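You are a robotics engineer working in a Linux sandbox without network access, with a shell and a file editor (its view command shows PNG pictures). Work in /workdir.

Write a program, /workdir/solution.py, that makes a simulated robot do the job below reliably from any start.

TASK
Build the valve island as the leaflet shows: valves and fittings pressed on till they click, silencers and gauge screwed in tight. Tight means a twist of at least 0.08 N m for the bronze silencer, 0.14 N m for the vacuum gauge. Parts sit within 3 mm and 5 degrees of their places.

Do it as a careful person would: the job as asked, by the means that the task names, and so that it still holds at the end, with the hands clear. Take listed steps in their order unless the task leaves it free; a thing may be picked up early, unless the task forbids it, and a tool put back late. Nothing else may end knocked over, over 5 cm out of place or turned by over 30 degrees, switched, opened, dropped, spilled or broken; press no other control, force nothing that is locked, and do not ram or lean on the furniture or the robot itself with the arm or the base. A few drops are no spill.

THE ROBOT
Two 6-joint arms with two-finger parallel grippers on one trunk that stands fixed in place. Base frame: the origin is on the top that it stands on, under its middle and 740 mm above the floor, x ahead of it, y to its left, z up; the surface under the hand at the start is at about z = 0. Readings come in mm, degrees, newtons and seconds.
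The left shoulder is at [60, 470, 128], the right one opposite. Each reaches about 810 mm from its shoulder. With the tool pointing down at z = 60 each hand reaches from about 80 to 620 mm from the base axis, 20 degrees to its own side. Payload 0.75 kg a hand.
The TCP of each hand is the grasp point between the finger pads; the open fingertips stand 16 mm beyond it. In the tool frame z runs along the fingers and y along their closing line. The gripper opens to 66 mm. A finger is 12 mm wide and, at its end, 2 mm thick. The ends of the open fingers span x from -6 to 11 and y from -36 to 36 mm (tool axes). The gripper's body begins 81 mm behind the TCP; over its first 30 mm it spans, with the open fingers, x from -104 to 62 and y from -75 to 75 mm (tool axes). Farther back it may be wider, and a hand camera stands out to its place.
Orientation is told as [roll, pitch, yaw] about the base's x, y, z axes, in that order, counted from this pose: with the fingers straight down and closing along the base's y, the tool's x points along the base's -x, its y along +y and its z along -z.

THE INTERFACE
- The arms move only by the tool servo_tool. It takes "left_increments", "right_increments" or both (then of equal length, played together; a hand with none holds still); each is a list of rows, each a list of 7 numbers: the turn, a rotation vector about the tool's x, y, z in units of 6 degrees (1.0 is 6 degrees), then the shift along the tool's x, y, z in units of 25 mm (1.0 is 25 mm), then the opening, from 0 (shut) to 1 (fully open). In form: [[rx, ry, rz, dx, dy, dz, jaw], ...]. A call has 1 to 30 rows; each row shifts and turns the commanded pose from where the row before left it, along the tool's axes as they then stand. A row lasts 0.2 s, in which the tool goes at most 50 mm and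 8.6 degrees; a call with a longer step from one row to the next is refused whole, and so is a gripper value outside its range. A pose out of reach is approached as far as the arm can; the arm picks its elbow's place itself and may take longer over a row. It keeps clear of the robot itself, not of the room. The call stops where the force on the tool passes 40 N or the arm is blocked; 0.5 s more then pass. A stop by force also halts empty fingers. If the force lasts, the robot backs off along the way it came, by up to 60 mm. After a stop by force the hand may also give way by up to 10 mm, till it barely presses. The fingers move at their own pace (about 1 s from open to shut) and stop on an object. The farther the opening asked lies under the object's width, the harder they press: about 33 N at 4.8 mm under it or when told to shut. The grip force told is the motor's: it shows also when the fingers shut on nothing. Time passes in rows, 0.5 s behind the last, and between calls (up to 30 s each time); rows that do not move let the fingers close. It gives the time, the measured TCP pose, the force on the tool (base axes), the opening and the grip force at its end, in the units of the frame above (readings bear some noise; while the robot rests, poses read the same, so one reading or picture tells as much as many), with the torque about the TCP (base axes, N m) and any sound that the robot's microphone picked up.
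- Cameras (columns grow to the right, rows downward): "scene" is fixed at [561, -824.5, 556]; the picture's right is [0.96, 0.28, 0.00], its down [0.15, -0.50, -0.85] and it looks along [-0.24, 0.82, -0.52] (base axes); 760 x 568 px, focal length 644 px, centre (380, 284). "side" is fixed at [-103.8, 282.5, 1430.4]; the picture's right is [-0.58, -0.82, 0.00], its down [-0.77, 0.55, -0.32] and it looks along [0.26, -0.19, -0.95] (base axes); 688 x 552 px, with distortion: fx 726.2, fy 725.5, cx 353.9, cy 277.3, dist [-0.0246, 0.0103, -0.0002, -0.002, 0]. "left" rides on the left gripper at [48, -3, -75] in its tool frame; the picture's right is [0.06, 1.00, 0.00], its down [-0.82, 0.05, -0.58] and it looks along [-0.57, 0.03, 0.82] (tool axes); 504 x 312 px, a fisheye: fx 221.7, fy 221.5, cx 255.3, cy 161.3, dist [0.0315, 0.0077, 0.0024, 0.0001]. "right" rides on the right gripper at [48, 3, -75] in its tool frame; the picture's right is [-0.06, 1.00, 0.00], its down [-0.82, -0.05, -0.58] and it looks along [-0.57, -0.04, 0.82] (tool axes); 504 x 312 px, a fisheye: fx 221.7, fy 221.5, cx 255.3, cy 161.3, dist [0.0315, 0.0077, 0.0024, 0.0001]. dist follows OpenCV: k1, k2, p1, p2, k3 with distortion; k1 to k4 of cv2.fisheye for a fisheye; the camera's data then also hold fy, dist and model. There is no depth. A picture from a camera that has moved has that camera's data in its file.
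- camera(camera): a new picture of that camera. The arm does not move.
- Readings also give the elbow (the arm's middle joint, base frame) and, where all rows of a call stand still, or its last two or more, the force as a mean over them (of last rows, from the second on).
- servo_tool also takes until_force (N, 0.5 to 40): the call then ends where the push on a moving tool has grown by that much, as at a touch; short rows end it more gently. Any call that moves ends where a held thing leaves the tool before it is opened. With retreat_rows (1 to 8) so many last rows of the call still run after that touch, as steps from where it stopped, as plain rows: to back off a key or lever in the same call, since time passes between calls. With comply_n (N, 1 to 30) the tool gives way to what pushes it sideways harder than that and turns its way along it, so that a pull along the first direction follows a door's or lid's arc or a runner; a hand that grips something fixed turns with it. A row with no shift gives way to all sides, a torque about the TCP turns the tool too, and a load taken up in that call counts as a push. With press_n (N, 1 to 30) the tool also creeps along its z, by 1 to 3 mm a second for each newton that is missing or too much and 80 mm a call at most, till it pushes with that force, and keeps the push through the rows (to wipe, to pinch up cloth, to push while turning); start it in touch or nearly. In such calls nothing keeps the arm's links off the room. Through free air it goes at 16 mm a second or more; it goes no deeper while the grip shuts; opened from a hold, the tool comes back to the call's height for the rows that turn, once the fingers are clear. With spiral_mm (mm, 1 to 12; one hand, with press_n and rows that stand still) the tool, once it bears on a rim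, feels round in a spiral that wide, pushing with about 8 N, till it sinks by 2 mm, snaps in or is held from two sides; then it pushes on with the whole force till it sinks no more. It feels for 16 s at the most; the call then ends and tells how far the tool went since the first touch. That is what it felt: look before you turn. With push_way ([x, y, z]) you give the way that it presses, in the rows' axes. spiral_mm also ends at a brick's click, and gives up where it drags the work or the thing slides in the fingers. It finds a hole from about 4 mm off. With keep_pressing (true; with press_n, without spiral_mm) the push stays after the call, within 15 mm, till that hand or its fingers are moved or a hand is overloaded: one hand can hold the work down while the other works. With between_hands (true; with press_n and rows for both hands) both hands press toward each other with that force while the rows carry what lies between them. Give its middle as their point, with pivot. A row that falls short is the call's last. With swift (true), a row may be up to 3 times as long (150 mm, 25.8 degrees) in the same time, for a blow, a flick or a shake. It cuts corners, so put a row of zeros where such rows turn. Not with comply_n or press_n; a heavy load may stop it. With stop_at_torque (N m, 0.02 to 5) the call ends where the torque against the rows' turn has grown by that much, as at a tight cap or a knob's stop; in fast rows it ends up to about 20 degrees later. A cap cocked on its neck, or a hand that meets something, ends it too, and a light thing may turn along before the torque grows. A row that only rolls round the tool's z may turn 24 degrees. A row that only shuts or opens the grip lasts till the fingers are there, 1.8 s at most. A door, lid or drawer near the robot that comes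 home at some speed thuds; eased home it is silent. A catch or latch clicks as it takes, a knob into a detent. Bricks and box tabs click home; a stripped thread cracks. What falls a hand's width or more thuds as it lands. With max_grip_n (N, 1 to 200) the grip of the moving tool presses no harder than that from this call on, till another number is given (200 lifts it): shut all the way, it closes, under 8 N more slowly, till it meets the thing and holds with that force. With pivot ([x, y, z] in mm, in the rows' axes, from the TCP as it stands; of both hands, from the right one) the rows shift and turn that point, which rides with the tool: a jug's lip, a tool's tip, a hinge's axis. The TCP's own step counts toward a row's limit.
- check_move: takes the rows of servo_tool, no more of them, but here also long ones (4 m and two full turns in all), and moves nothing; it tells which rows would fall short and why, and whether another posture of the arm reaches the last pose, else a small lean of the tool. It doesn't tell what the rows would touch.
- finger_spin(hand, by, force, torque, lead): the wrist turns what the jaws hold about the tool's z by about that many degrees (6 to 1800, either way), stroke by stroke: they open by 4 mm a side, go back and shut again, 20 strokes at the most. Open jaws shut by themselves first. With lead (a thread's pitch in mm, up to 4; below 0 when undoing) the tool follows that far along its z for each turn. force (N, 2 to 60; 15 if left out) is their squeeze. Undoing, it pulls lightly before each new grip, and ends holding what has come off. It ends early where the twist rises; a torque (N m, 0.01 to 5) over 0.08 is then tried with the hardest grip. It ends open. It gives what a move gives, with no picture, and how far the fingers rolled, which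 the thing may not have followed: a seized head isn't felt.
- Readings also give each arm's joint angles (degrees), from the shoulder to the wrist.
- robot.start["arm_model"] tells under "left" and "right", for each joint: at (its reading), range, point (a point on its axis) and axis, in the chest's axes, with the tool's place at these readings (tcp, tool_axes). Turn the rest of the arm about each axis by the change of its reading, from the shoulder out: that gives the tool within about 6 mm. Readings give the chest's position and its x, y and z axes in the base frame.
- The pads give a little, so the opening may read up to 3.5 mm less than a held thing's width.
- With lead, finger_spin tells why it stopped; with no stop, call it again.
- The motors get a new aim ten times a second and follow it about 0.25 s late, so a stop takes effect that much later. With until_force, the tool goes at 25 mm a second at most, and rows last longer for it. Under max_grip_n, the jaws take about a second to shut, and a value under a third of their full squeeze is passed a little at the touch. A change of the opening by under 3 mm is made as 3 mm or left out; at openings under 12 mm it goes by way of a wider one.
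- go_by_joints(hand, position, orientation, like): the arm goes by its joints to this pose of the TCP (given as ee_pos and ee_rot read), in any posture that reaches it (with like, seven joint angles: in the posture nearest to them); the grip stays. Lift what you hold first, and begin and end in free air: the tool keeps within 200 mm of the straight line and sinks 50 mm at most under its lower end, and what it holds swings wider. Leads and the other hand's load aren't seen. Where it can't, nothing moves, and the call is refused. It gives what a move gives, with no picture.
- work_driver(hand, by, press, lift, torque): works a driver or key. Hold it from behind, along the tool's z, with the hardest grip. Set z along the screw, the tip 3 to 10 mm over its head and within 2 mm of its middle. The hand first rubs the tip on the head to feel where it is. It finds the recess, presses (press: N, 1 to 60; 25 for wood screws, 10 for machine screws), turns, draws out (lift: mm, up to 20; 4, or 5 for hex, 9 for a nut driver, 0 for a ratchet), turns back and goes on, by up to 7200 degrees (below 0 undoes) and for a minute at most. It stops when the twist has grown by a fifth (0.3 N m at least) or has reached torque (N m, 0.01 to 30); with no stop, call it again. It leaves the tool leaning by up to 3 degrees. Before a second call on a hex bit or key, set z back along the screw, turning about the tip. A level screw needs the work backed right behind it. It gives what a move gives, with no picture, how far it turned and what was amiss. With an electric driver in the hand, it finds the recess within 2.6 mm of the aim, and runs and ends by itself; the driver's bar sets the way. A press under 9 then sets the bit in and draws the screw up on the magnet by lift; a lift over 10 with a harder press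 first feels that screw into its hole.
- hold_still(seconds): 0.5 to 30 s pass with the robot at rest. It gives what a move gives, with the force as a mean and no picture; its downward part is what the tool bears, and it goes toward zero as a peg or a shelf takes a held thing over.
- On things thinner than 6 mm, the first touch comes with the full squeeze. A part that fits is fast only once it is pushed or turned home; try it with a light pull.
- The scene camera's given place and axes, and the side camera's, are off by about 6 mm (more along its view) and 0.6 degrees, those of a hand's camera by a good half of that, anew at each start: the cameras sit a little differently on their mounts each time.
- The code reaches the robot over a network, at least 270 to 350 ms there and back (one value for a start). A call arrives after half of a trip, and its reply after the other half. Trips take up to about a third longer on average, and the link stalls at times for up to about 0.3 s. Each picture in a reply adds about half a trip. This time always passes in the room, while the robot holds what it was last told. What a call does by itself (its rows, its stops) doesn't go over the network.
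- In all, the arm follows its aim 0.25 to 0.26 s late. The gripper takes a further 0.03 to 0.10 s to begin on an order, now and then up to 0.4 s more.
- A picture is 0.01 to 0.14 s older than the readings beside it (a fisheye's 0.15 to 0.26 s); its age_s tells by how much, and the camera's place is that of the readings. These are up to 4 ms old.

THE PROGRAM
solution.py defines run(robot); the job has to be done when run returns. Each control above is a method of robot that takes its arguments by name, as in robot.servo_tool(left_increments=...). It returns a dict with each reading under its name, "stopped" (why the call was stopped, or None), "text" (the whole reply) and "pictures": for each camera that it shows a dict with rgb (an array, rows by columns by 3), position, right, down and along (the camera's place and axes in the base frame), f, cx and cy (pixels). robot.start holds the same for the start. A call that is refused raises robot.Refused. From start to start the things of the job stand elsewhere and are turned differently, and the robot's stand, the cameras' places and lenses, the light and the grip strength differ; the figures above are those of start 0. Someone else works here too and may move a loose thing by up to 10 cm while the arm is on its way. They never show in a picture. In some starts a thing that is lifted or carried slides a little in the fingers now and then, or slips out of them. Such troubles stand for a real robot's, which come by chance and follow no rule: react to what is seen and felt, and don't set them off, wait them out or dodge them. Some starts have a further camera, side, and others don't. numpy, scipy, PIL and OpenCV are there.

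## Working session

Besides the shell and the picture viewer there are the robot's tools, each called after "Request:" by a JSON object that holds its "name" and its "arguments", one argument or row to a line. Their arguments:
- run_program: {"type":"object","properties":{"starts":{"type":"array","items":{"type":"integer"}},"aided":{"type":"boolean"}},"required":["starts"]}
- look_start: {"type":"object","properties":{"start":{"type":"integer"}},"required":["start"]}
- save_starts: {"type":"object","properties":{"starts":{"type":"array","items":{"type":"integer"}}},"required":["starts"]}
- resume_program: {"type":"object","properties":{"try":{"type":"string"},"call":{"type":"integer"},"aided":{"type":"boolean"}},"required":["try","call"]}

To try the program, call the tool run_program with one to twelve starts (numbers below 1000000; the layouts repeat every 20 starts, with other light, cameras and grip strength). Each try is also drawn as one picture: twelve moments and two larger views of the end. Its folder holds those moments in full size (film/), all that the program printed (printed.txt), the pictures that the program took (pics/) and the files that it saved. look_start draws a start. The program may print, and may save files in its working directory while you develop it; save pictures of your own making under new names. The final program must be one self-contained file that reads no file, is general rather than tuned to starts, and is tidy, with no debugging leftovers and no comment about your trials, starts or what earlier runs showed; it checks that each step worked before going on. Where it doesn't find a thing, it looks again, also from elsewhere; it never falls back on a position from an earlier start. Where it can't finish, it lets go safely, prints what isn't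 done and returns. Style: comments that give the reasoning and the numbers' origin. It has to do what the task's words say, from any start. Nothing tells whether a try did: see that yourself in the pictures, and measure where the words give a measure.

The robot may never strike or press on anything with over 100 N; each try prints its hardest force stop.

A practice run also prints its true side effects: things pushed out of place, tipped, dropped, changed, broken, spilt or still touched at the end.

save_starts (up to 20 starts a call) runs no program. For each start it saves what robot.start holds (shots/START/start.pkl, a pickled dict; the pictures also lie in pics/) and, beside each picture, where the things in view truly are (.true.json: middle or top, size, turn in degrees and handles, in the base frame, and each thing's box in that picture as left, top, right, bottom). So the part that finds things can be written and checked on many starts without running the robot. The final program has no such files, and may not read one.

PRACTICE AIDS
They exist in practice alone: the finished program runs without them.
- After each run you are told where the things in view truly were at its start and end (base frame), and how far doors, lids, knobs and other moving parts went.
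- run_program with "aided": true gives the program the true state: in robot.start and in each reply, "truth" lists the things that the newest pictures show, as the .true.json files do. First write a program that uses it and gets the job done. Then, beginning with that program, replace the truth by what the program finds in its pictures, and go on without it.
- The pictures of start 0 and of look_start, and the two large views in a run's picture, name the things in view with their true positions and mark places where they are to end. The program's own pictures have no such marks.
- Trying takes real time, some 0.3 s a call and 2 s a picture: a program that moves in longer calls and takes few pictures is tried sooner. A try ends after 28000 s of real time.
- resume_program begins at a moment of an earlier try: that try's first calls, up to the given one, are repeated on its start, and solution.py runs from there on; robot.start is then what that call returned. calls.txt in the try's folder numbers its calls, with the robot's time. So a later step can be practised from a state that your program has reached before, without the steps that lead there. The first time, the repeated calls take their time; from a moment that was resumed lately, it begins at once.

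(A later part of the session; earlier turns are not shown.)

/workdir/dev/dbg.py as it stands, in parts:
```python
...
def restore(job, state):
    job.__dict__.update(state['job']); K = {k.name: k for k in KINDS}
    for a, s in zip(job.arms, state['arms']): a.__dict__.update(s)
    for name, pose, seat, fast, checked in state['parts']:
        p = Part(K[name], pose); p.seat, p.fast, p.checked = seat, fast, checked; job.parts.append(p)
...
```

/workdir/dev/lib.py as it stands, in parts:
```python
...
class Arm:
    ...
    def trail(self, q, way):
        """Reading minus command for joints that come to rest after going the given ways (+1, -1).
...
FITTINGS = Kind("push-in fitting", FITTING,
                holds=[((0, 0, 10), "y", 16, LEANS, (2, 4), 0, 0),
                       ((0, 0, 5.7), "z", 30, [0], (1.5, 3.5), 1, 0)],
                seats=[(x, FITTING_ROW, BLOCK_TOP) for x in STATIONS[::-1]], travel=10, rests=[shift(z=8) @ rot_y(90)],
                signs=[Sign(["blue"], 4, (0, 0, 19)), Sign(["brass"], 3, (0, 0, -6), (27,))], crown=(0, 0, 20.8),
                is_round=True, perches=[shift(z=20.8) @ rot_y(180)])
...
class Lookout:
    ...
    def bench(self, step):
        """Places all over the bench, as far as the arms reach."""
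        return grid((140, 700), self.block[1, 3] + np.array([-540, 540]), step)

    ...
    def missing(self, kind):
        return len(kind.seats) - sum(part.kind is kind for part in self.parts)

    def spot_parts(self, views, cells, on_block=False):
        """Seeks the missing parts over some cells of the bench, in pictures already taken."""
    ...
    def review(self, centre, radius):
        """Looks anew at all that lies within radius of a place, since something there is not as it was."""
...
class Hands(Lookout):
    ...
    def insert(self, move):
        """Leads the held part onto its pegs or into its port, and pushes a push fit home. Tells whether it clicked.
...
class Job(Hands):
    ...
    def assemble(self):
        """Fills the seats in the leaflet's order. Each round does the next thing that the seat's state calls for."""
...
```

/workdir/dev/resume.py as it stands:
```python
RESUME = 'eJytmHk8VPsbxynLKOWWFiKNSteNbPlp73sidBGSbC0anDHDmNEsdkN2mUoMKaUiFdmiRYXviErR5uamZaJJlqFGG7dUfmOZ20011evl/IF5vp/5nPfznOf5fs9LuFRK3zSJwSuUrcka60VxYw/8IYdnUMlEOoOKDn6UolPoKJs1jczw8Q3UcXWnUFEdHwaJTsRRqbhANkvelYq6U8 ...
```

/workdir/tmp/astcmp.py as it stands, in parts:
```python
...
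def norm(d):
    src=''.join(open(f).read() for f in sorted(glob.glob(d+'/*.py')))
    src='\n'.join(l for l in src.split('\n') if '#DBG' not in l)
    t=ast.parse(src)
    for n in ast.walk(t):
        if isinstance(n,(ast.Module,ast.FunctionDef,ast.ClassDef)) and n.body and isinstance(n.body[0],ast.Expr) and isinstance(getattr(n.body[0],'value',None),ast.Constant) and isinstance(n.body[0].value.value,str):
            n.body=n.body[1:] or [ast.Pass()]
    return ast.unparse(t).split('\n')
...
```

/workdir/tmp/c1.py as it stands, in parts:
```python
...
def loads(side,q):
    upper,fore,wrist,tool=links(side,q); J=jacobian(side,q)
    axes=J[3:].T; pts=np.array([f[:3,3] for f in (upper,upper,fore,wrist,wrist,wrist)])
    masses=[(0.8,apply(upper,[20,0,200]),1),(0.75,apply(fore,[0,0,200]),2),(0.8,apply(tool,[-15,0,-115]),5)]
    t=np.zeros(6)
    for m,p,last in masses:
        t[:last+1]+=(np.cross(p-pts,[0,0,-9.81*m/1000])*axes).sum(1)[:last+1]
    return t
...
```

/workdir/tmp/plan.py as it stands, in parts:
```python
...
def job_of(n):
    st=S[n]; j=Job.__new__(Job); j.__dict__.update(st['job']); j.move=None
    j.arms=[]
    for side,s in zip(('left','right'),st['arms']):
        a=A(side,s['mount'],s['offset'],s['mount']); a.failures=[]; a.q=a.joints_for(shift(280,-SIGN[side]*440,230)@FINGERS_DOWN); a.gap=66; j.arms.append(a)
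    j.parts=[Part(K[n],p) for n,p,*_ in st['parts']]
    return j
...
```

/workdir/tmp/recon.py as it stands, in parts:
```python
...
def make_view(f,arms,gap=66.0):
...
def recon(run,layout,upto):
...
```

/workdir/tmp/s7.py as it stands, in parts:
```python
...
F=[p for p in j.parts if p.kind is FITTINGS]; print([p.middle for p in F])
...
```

View /workdir/tmp/a.png

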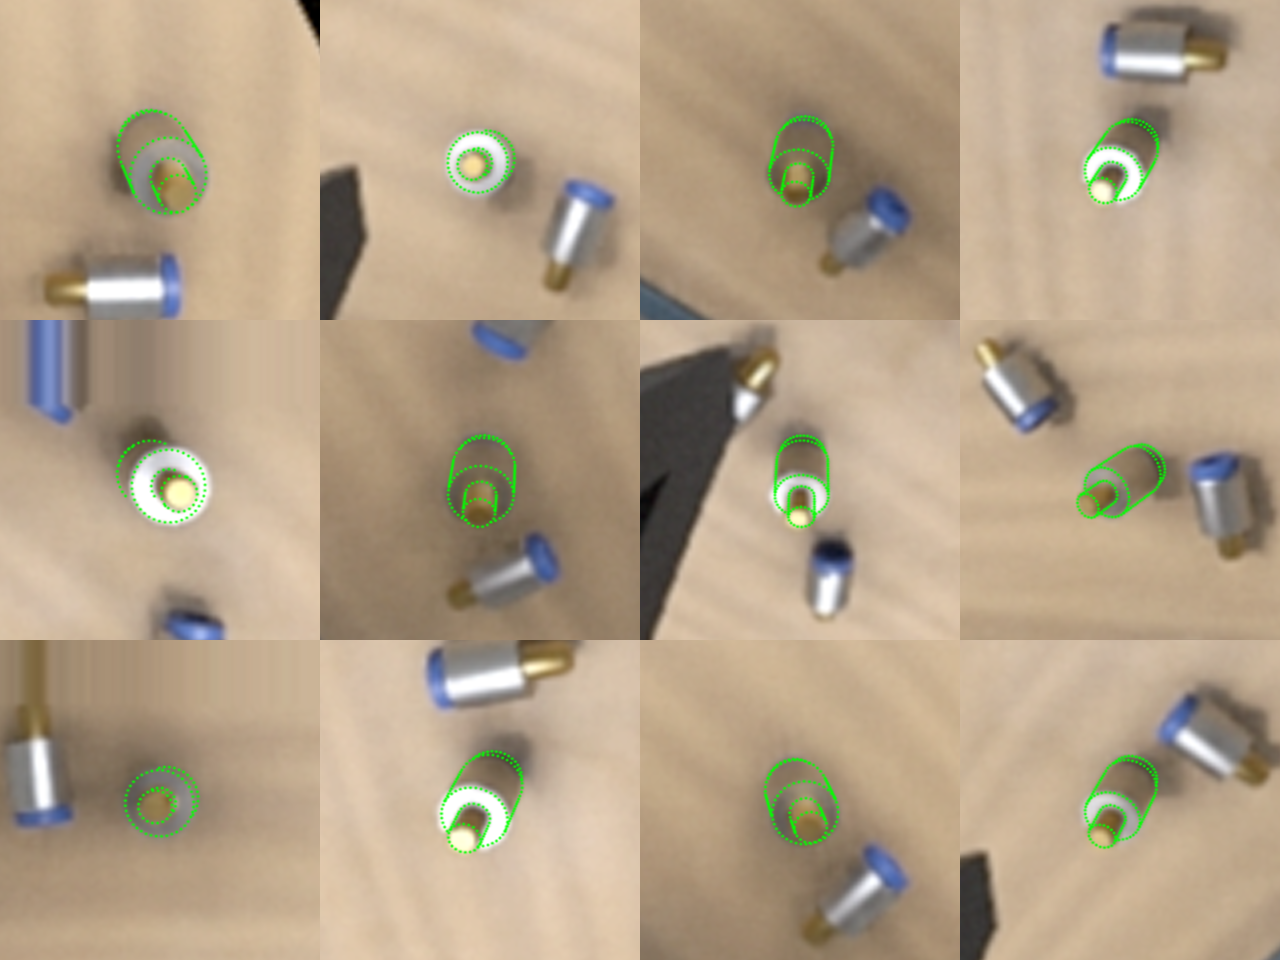

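```bash
cd /workdir && grep -n "def restore" -A16 dev/dbg.py dev/e22.py | head -40; grep -n "def note_state" -A14 dev/dbg.py dev/e22.py | head -30; cat dev/e22.py | head -30; cat build.sh; sed -n 750,768p runs/033_start116/calls.txt | awk '{printf "%s:%s:%s ", $1,$2,substr($4,1,3)}'
cat > tmp/s9.py <<'E'
import sys,io,contextlib; sys.path.insert(0,'tmp')
from recon import *
for st in map(int,sys.argv[1:]):
    run='032_start%d'%st; lay=20+st%20
    seq=[l.split()[3] for l in open('runs/%s/calls.txt'%run)]
    upto=next(i for i,c in enumerate(seq) if c=='go_by_joints' and i>60)-6
    with contextlib.redirect_stdout(io.StringIO()):
        j,arms,P=recon(run,lay,upto)
        V=[make_view(P[c],arms,None) for c in P if c<=upto]; V=[v for v in V if np.isfinite(v.q).all()]
        d=j.block[:3,3]-job_of(lay).block[:3,3]; want=j.parts; j.parts=[]; j.spot_parts(V,j.bench(4))
    print(st,len(j.parts),[round(float(min([np.linalg.norm(p.middle-w.middle-d) for p in j.parts if p.kind is w.kind],default=99)),0) for w in want],flush=True)
E
python tmp/s9.py 101 102 103 104 109 > tmp/s9a.txt 2>&1 & python tmp/s9.py 105 106 107 108 110 > tmp/s9b.txt 2>&1; wait; echo; cat tmp/s9a.txt tmp/s9b.txt
```

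```text
dev/dbg.py:38:def restore(job, state):
dev/dbg.py-39-    job.__dict__.update(state['job']); K = {k.name: k for k in KINDS}
dev/dbg.py-40-    for a, s in zip(job.arms, state['arms']): a.__dict__.update(s)
dev/dbg.py-41-    for name, pose, seat, fast, checked in state['parts']:
dev/dbg.py-42-        p = Part(K[name], pose); p.seat, p.fast, p.checked = seat, fast, checked; job.parts.append(p)
dev/dbg.py-43-JOB = []
dev/dbg.py-44-_init = Job.__init__
dev/dbg.py-45-def init(self, robot):
dev/dbg.py-46-    JOB[:] = [self]
dev/dbg.py-47-    pics = robot.start.setdefault('pictures', {})
dev/dbg.py-48-    for h in ('left', 'right'):
dev/dbg.py-49-        if h not in pics: pics[h] = robot.camera(camera=h)['pictures'][h]; note('skip'); CALLS[0] += 1
dev/dbg.py-50-    _init(self, robot); ARMS[:] = self.arms
dev/dbg.py-51-    note('start', start={k: v for k, v in robot.start.items() if k != 'pictures'}, pics={h: {k: v for k, v in p.items() if k != 'rgb'} for h, p in pics.items()})
dev/dbg.py-52-Job.__init__ = init
dev/dbg.py-53-_build = Job.build
dev/dbg.py-54-def build(self):
dev/dbg.py:31:def note_state(self):
dev/dbg.py-32-    import copy
dev/dbg.py-33-    if self.move is None:
dev/dbg.py-34-        note('state', state=copy.deepcopy(dict(job={k: getattr(self, k) for k in ('furniture', 'block', 'leaflet', 'walls', 'unseen')}, arms=[{k: getattr(a, k) for k in ARM_KEYS} for a in self.arms],
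dev/dbg.py-35-             parts=[(p.kind.name, p.pose, p.seat, p.fast, p.checked) for p in self.parts])))
dev/dbg.py-36-        print('  [call %d pic %d]' % (CALLS[0], sum(e['kind'] == 'cam' for e in LOG)))
dev/dbg.py-37-Job.note_state = note_state
dev/dbg.py-38-def restore(job, state):
dev/dbg.py-39-    job.__dict__.update(state['job']); K = {k.name: k for k in KINDS}
dev/dbg.py-40-    for a, s in zip(job.arms, state['arms']): a.__dict__.update(s)
dev/dbg.py-41-    for name, pose, seat, fast, checked in state['parts']:
dev/dbg.py-42-        p = Part(K[name], pose); p.seat, p.fast, p.checked = seat, fast, checked; job.parts.append(p)
dev/dbg.py-43-JOB = []
dev/dbg.py-44-_init = Job.__init__
dev/dbg.py-45-def init(self, robot):
CAP[0]=3600
def _true(name):
    old=getattr(Job,name)
    def new(self, part, *a):
        try: old(self, part, *a)
        finally:
            t=truth_of(None, part.kind.name, part.middle)
            if t: print('    TRUE', name, t['centre'], 'tilt', t.get('tilt',0))
    setattr(Job,name,new)
_true('glance'); _true('inspect')
#!/bin/bash
# usage: build.sh [dev files...]   (without dev files the lines marked #DBG are left out)
cd /workdir; cat src/*.py > dev/lib.py
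if [ $# -gt 0 ]; then cat src/*.py "$@" > solution.py; else cat src/*.py | grep -v '#DBG' > solution.py; fi
python3 -c "import ast;ast.parse(open('solution.py').read())"
750:1317.5:ser 751:1318.6:ser 752:1320.0:ser 753:1322.2:ser 754:1327.6:ser 755:1328.0:cam 756:1330.9:ser 757:1332.4:ser 758:1333.8:ser 759:1335.1:ser 760:1337.8:ser 761:1340.1:ser 762:1341.7:ser 763:1346.4:ser 764:1349.7:ser 765:1350.2:cam 766:1353.9:ser 767:1354.2:cam 768:1357.0:ser 
101 15 [1.0, 0.0, 3.0, 1.0, 1.0, 0.0, 1.0, 0.0, 2.0, 1.0, 0.0, 3.0, 1.0, 2.0, 1.0]
102 15 [1.0, 1.0, 1.0, 1.0, 2.0, 1.0, 1.0, 3.0, 0.0, 1.0, 1.0, 1.0, 3.0, 3.0, 3.0]
103 15 [1.0, 1.0, 2.0, 2.0, 2.0, 1.0, 1.0, 1.0, 3.0, 2.0, 2.0, 1.0, 1.0, 1.0, 2.0]
104 15 [0.0, 1.0, 1.0, 0.0, 1.0, 1.0, 1.0, 0.0, 1.0, 1.0, 1.0, 1.0, 1.0, 1.0, 1.0]
109 15 [1.0, 1.0, 1.0, 1.0, 0.0, 1.0, 1.0, 1.0, 1.0, 1.0, 1.0, 2.0, 1.0, 1.0, 1.0]
105 15 [1.0, 0.0, 0.0, 1.0, 0.0, 1.0, 0.0, 1.0, 1.0, 1.0, 1.0, 1.0, 1.0, 1.0, 1.0]
106 15 [2.0, 1.0, 1.0, 1.0, 2.0, 2.0, 1.0, 1.0, 2.0, 1.0, 2.0, 1.0, 2.0, 1.0, 1.0]
107 15 [2.0, 3.0, 2.0, 1.0, 1.0, 1.0, 1.0, 1.0, 3.0, 2.0, 0.0, 3.0, 1.0, 1.0, 1.0]
108 15 [2.0, 1.0, 1.0, 1.0, 1.0, 1.0, 2.0, 3.0, 1.0, 2.0, 2.0, 2.0, 1.0, 2.0, 1.0]
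110 15 [1.0, 0.0, 0.0, 0.0, 1.0, 0.0, 1.0, 1.0, 1.0, 0.0, 0.0, 0.0, 1.0, 2.0, 1.0]
```

```bash
cd /workdir && cat > tmp/s10.py <<'E'
import sys; sys.argv=['','()']; exec(open('tmp/s7.py').read())
st=S[36]; job=dict(st['job'],block=j.block,furniture=j.furniture)
A_=[dict(s,offset=a.offset,mount=a.mount,grey=a.grey) for s,a in zip(st['arms'],j.arms)]
print([list(s) for s in st['arms']][0])
parts=[(p.kind.name,p.pose,p.seat,p.fast,p.checked) for p in base+[F[1],F[2],F[3]]]
open('dev/resume.py','w').write('RESUME = %r\n'%base64.b64encode(zlib.compress(pickle.dumps(dict(job=job,arms=A_,parts=parts)))).decode())
E
python tmp/s10.py; cat > dev/e32.py <<'E'
import base64, zlib, pickle
def build(self):
    restore(self, pickle.loads(zlib.decompress(base64.b64decode(RESUME))))
    for a in self.arms:
        a.command, a.way, a.jaw = a.q - a.trail(a.q, np.zeros(6)), np.zeros(6), min(1.0, (a.gap + 0.5) / 66)
    known = list(self.parts)
    self.focus = np.array([240., 0, 0])
    for _ in range(3):
        if self.missing(FITTINGS): self.review(self.focus, 150)
    print([(p.middle, p.pose[:3, 2]) for p in self.parts if p.kind is FITTINGS])
    skip = [p for p in self.parts if p.kind is FITTINGS and p.pose[2, 2] > -0.7]
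    global plan_move
    old = plan_move
    plan_move = lambda arms, part, *a: None if part in skip else old(arms, part, *a)
    self.is_done = lambda kind, number, old=self.is_done: kind is not FITTINGS or number > 0 or old(kind, number)
    self.assemble()
Job.build = build
Job.finish = lambda self: None
CAP[0] = 1900
E
./build.sh dev/dbg.py dev/e22.py dev/resume.py dev/e32.py
```

```text
[array([235.03, 139.02,  15.33]), array([281.09,  68.78,   8.12]), array([267.91, 196.01,  15.34]), array([261.21, 281.78,  15.59])]
['offset', 'mount', 'grey']
```

Request:
{"name": "resume_program", "arguments": {
  "try": "033_start116",
  "call": 764,
  "aided": true
}}

```text
start 116: the program ran to its end; ended at 1579 s after 130 calls; force stops 1, the hardest at 54 N; side effects: none; picture: runs/034_start116/film.png
truly, at the start (base frame, mm): manifold block middle [399.0, -49.0, 25.0], turned -91.0 degrees; valve seal middle [413.0, 337.0, 18.0], turned -90.0 degrees; valve seal middle [413.0, 281.0, 18.0], turned -90.0 degrees; valve seal middle [413.0, 225.0, 18.0], turned -90.0 degrees; valve seal middle [412.0, 169.0, 18.0], turned -90.0 degrees; solenoid valve middle [228.0, -350.0, 19.0], turned 104.0 degrees; push-in fitting middle [265.0, 195.0, 16.0], turned 10.0 degrees; solenoid valve middle [540.0, -353.0, 11.0], turned -50.0 degrees; push-in fitting middle [277.0, 68.0, 8.0], turned -91.0 degrees; solenoid valve middle [419.0, -364.0, 19.0], turned 140.0 degrees; push-in fitting middle [231.0, 138.0, 16.0], turned 90.0 degrees; solenoid valve middle [348.0, -309.0, 19.0], turned -46.0 degrees; push-in fitting middle [258.0, 281.0, 16.0], turned 83.0 degrees; bronze silencer middle [285.0, -501.0, 10.0], turned 66.0 degrees; bronze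 silencer middle [387.0, -451.0, 18.0], turned -8.0 degrees; vacuum gauge middle [483.0, -450.0, 21.0], turned -44.0 degrees
truly, at the end (base frame, mm): manifold block middle [399.0, -49.0, 25.0], turned -91.0 degrees; valve seal middle [416.0, -115.0, 37.0], turned 92.0 degrees; valve seal middle [418.0, -27.0, 37.0], turned -91.0 degrees; valve seal middle [418.0, 16.0, 37.0], turned -91.0 degrees; valve seal middle [417.0, -72.0, 37.0], turned -91.0 degrees; solenoid valve middle [417.0, -28.0, 66.0], turned -90.0 degrees; push-in fitting middle [263.0, 187.0, 16.0], turned 11.0 degrees; solenoid valve middle [418.0, 16.0, 66.0], turned -91.0 degrees; push-in fitting middle [277.0, 68.0, 8.0], turned -91.0 degrees; solenoid valve middle [415.0, -116.0, 66.0], turned -91.0 degrees; push-in fitting middle [361.0, -115.0, 41.0], turned -76.0 degrees; solenoid valve middle [416.0, -72.0, 66.0], turned -90.0 degrees; push-in fitting middle [255.0, 274.0, 16.0], turned 85.0 degrees; bronze silencer middle [285.0, -501.0, 10.0], turned 66.0 degrees; bronze silencer middle [387.0, -451.0, 18.0], turned -8.0 degrees; vacuum gauge middle [483.0, -450.0, 21.0], turned -44.0 degrees
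```

```bash
cd /workdir && ./build.sh && cp solution.py tmp/solution_035.py && rm -rf tmp/src_035 && cp -r src tmp/src_035; grep -v "push \|near\|block" runs/034_start116/printed.txt | cut -c1-170 | head -50; diff tmp/solution_033.py solution.py; awk 'length>120' solution.py | wc -l; grep -c "DBG" solution.py
```

```text
  spotted push-in fitting [269.56  39.39  15.56] 0.56
[(array([281.75,  69.58,   8.16]), array([-1.  , -0.  , -0.02])), (array([267.91, 196.01,  15.34]), array([ 0.17, -0.99, -0.  ])), (array([261.21, 281.78,  15.59]), array
    examine push-in fitting 0.66 [269.62  38.96  15.88] 0.9
MOVE push-in fitting 0 left bench cost 22.3 16 28 leans [51. 40.] t 1349.7
      route (14, 18, 4, 20) 0 20 0
    hover 0.7 1.5
      funnel [-0.31  0.19 -0.36] [0.38 0.88 0.34]
    lower [ 0.07 -1.19 14.97] [-1.   3.2 -0.2]
    lower [-0.01 -0.61  9.22] [ 0.5 -1.9  1.2]
    lower [-0.71 -0.91  5.13] [ 0.1 -0.5  0.8]
    lower [-0.62 -0.46 -1.11] [ 0.5 -0.5  0.8]
    shut 14.4 16 [-0.83 -0.36 -1.35]
    in hand 0.9 [ 0.12  0.29 -0.07] tilt 2.4 14.4
      route (14, 18, 4, 20) 0 40 0
    in hand 0.97 [0.01 0.01 0.25] tilt 0.5 14.4
    lower [ 0.99 -0.24  1.05] [ 1.  -1.8  0.1]
    lower [0.97 0.14 0.47] [ 1.2 -8.2  2.1]
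    set -0.036296918052075355 [ 1.2 -8.2  2.1]
  [call 86 pic 33]
      route (14, 18, 4, 20) 20 0 0
    examine push-in fitting 0.96 [233.96   5.65   8.05] 0.6
MOVE push-in fitting 0 left seat cost 10.4 16 28 leans [40. 50.] t 1524.2
    hover 0.98 0.2
      funnel [ 1.   -0.12  0.37] [-0.27  0.1   0.04]
    lower [0.7  0.45 6.84] [-0.3  0.   1.5]
    lower [0.48 0.55 2.51] [-0.1 -0.1  2. ]
    lower [0.57 0.2  0.11] [0.6 0.3 1.3]
    shut 14.4 16 [ 0.07 -0.2  -0.55]
    in hand 0.91 [-0.1   0.17 -0.1 ] tilt 0.5 14.4
    in hand 0.94 [ 0.02  0.02 -0.07] tilt 0.4 14.4
      funnel [-0.33  0.07 -0.76] [-0.09 -0.35 -0.05]
    lower [0.18 0.27 6.39] [-1.1 -0.8  0.9]
    lower [0.35 0.02 2.08] [ 0.4 -0.2  1.9]
    lower [0.63 0.14 1.07] [-0.5 -0.7  1.6]
    lower [0.65 0.04 0.91] [-0.6  1.2  2.2]
      heard snap in ['bear', 'push', 'insert'] 1573.2
    on seat push-in fitting 1 0.88 [ 0.14  0.62 -0.33  0.7   1.01 -0.88]
    TRUE glance [361.0, -115.0, 41.0] tilt 0
  [call 130 pic 40]
cpu 26.111385292 clock 1578.3
                                                                                                                                                                          
1258c1258
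< def search(kind, near, views, floor, on_block, blockers=()):
---
> def search(kind, sign, near, views, floor, on_block, blockers=()):
1260d1259
<     sign = kind.signs[on_block]
1317,1318c1316,1317
< # Colours that cover some mm round a point of a part.
< Sign = namedtuple("Sign", "colours radius point")
---
> # Colours that cover some mm round a point of a part, and the heights over the floor at which that point is sought.
> Sign = namedtuple("Sign", "colours radius point heights", defaults=[(6, 12, 22)])
1327c1326
<     It is spotted by the first of its signs; on the block, whose glare passes for white, by the last.
---
>     It is spotted by its signs. On the block, whose glare passes for white, only block_sign or the first one counts.
1333c1332
<                  spins=(0,), perches=(), squeeze=200, drop=0.0, twist=0.0, clutch=0):
---
>                  spins=(0,), perches=(), block_sign=None, squeeze=200, drop=0.0, twist=0.0, clutch=0):
1335c1334
<         self.signs = {False: signs[0], True: signs[-1]}
---
>         self.signs = {False: signs, True: [block_sign or signs[0]]}
1390,1391c1389,1391
<               signs=[Sign(["white", "black"], 14, (0, 0, 21)), Sign(["black"], 9, (0, 15.2, 41.7))],
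<               crown=(0, 9, 53.5))
---
>               signs=[Sign(["white", "black"], 14, (0, 0, 21))], crown=(0, 9, 53.5),
>               block_sign=Sign(["black"], 9, (0, 15.2, 41.7), (6, 12, 22, 36, 50)))      # it may stand on the pegs' tips
> # A fitting that stands on its blue end shows only its brass stem.
1396c1396,1397
<                 signs=[Sign(["blue"], 4, (0, 0, 19))], crown=(0, 0, 20.8), is_round=True)
---
>                 signs=[Sign(["blue"], 4, (0, 0, 19)), Sign(["brass"], 3, (0, 0, -6), (27,))], crown=(0, 0, 20.8),
>                 is_round=True, perches=[shift(z=20.8) @ rot_y(180)])
1410,1411c1411,1412
<               signs=[Sign(["white", "black", "bronze", "tote"], 12, (0, 0, 26)),
<                      Sign(["black", "bronze", "tote"], 12, (0, 0, 24))], crown=(0, 0, 34), is_round=True,
---
>               signs=[Sign(["white", "black", "bronze", "tote"], 12, (0, 0, 26))],
>               block_sign=Sign(["black", "bronze", "tote"], 12, (0, 0, 24)), crown=(0, 0, 34), is_round=True,
1772,1776c1773,1777
<         for kind in filter(self.missing, KINDS):
<             sign, free = kind.signs[on_block], cells[self.room().height(cells) < (55 if on_block else 24)]
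<             # How high over its floor a part's sign may be. On the block, a valve may stand on the pegs' tips.
<             heights = (6, 12, 22, 36, 50)[:5 if on_block and kind is VALVES else 3]
<             points = np.vstack([free + np.outer(bare.floor(free) + height, UP) for height in heights])
---
>         # A second sign is less telling, and so is followed only when the other parts are known.
>         signs = [(kind, sign) for rank in (0, 1) for kind in KINDS for sign in kind.signs[on_block][rank:rank + 1]]
>         for kind, sign in filter(lambda entry: self.missing(entry[0]), signs):
>             free = cells[self.room().height(cells) < (55 if on_block else 24)]
>             points = np.vstack([free + np.outer(bare.floor(free) + height, UP) for height in sign.heights])
1788c1789
<                     pose, merit = search(kind, seed, near, bare.floor(seed), on_block, blockers)
---
>                     pose, merit = search(kind, sign, seed, near, bare.floor(seed), on_block, blockers)
1807,1808c1808,1810
<             near = apply(guess, kind.signs[on_block].point)
<             fits.append(search(kind, near, views, bare.floor(near), on_block, blockers))
---
>             sign = kind.signs[on_block][0]
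>             near = apply(guess, sign.point)
>             fits.append(search(kind, sign, near, views, bare.floor(near), on_block, blockers))
1816,1817c1818,1819
<         sign = kind.signs[False]
<         share = colour_votes(sign.colours, sign.radius, apply(pose, [sign.point]), views, dip=0)[0]
---
>         share = max(colour_votes(sign.colours, sign.radius, apply(pose, [sign.point]), views, dip=0)[0]
>                     for sign in kind.signs[False])
0
0
```

```bash
cd /workdir && for d in runs/033_start1* runs/034_start116; do echo $d $(stat -c %y $d/solution.py | cut -c12-19) $(ls -tr $d/pics/* | head -1 | xargs stat -c %y | cut -c12-19) $(ls -tr $d/pics/* | tail -1 | xargs stat -c %y | cut -c12-19) $(stat -c %y $d/film.png | cut -c12-19); done; cmp solution.py tmp/solution_035.py && echo final
```

```text
runs/033_start111 00:30:00 00:00:00 00:00:00 00:00:00
runs/033_start112 00:29:25 00:00:00 00:00:00 00:00:00
runs/033_start113 00:29:26 00:00:00 00:00:00 00:00:00
runs/033_start114 00:28:54 00:00:00 00:00:00 00:00:00
runs/033_start115 00:29:27 00:00:00 00:00:00 00:00:00
runs/033_start116 00:29:58 00:00:00 00:00:00 00:00:00
runs/033_start117 00:29:25 00:00:00 00:00:00 00:00:00
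runs/033_start118 00:28:53 00:00:00 00:00:00 00:00:00
runs/033_start119 00:28:54 00:00:00 00:00:00 00:00:00
runs/033_start120 00:28:54 00:00:00 00:00:00 00:00:00
runs/034_start116 01:50:53 00:00:00 00:00:00 00:00:00
final
```

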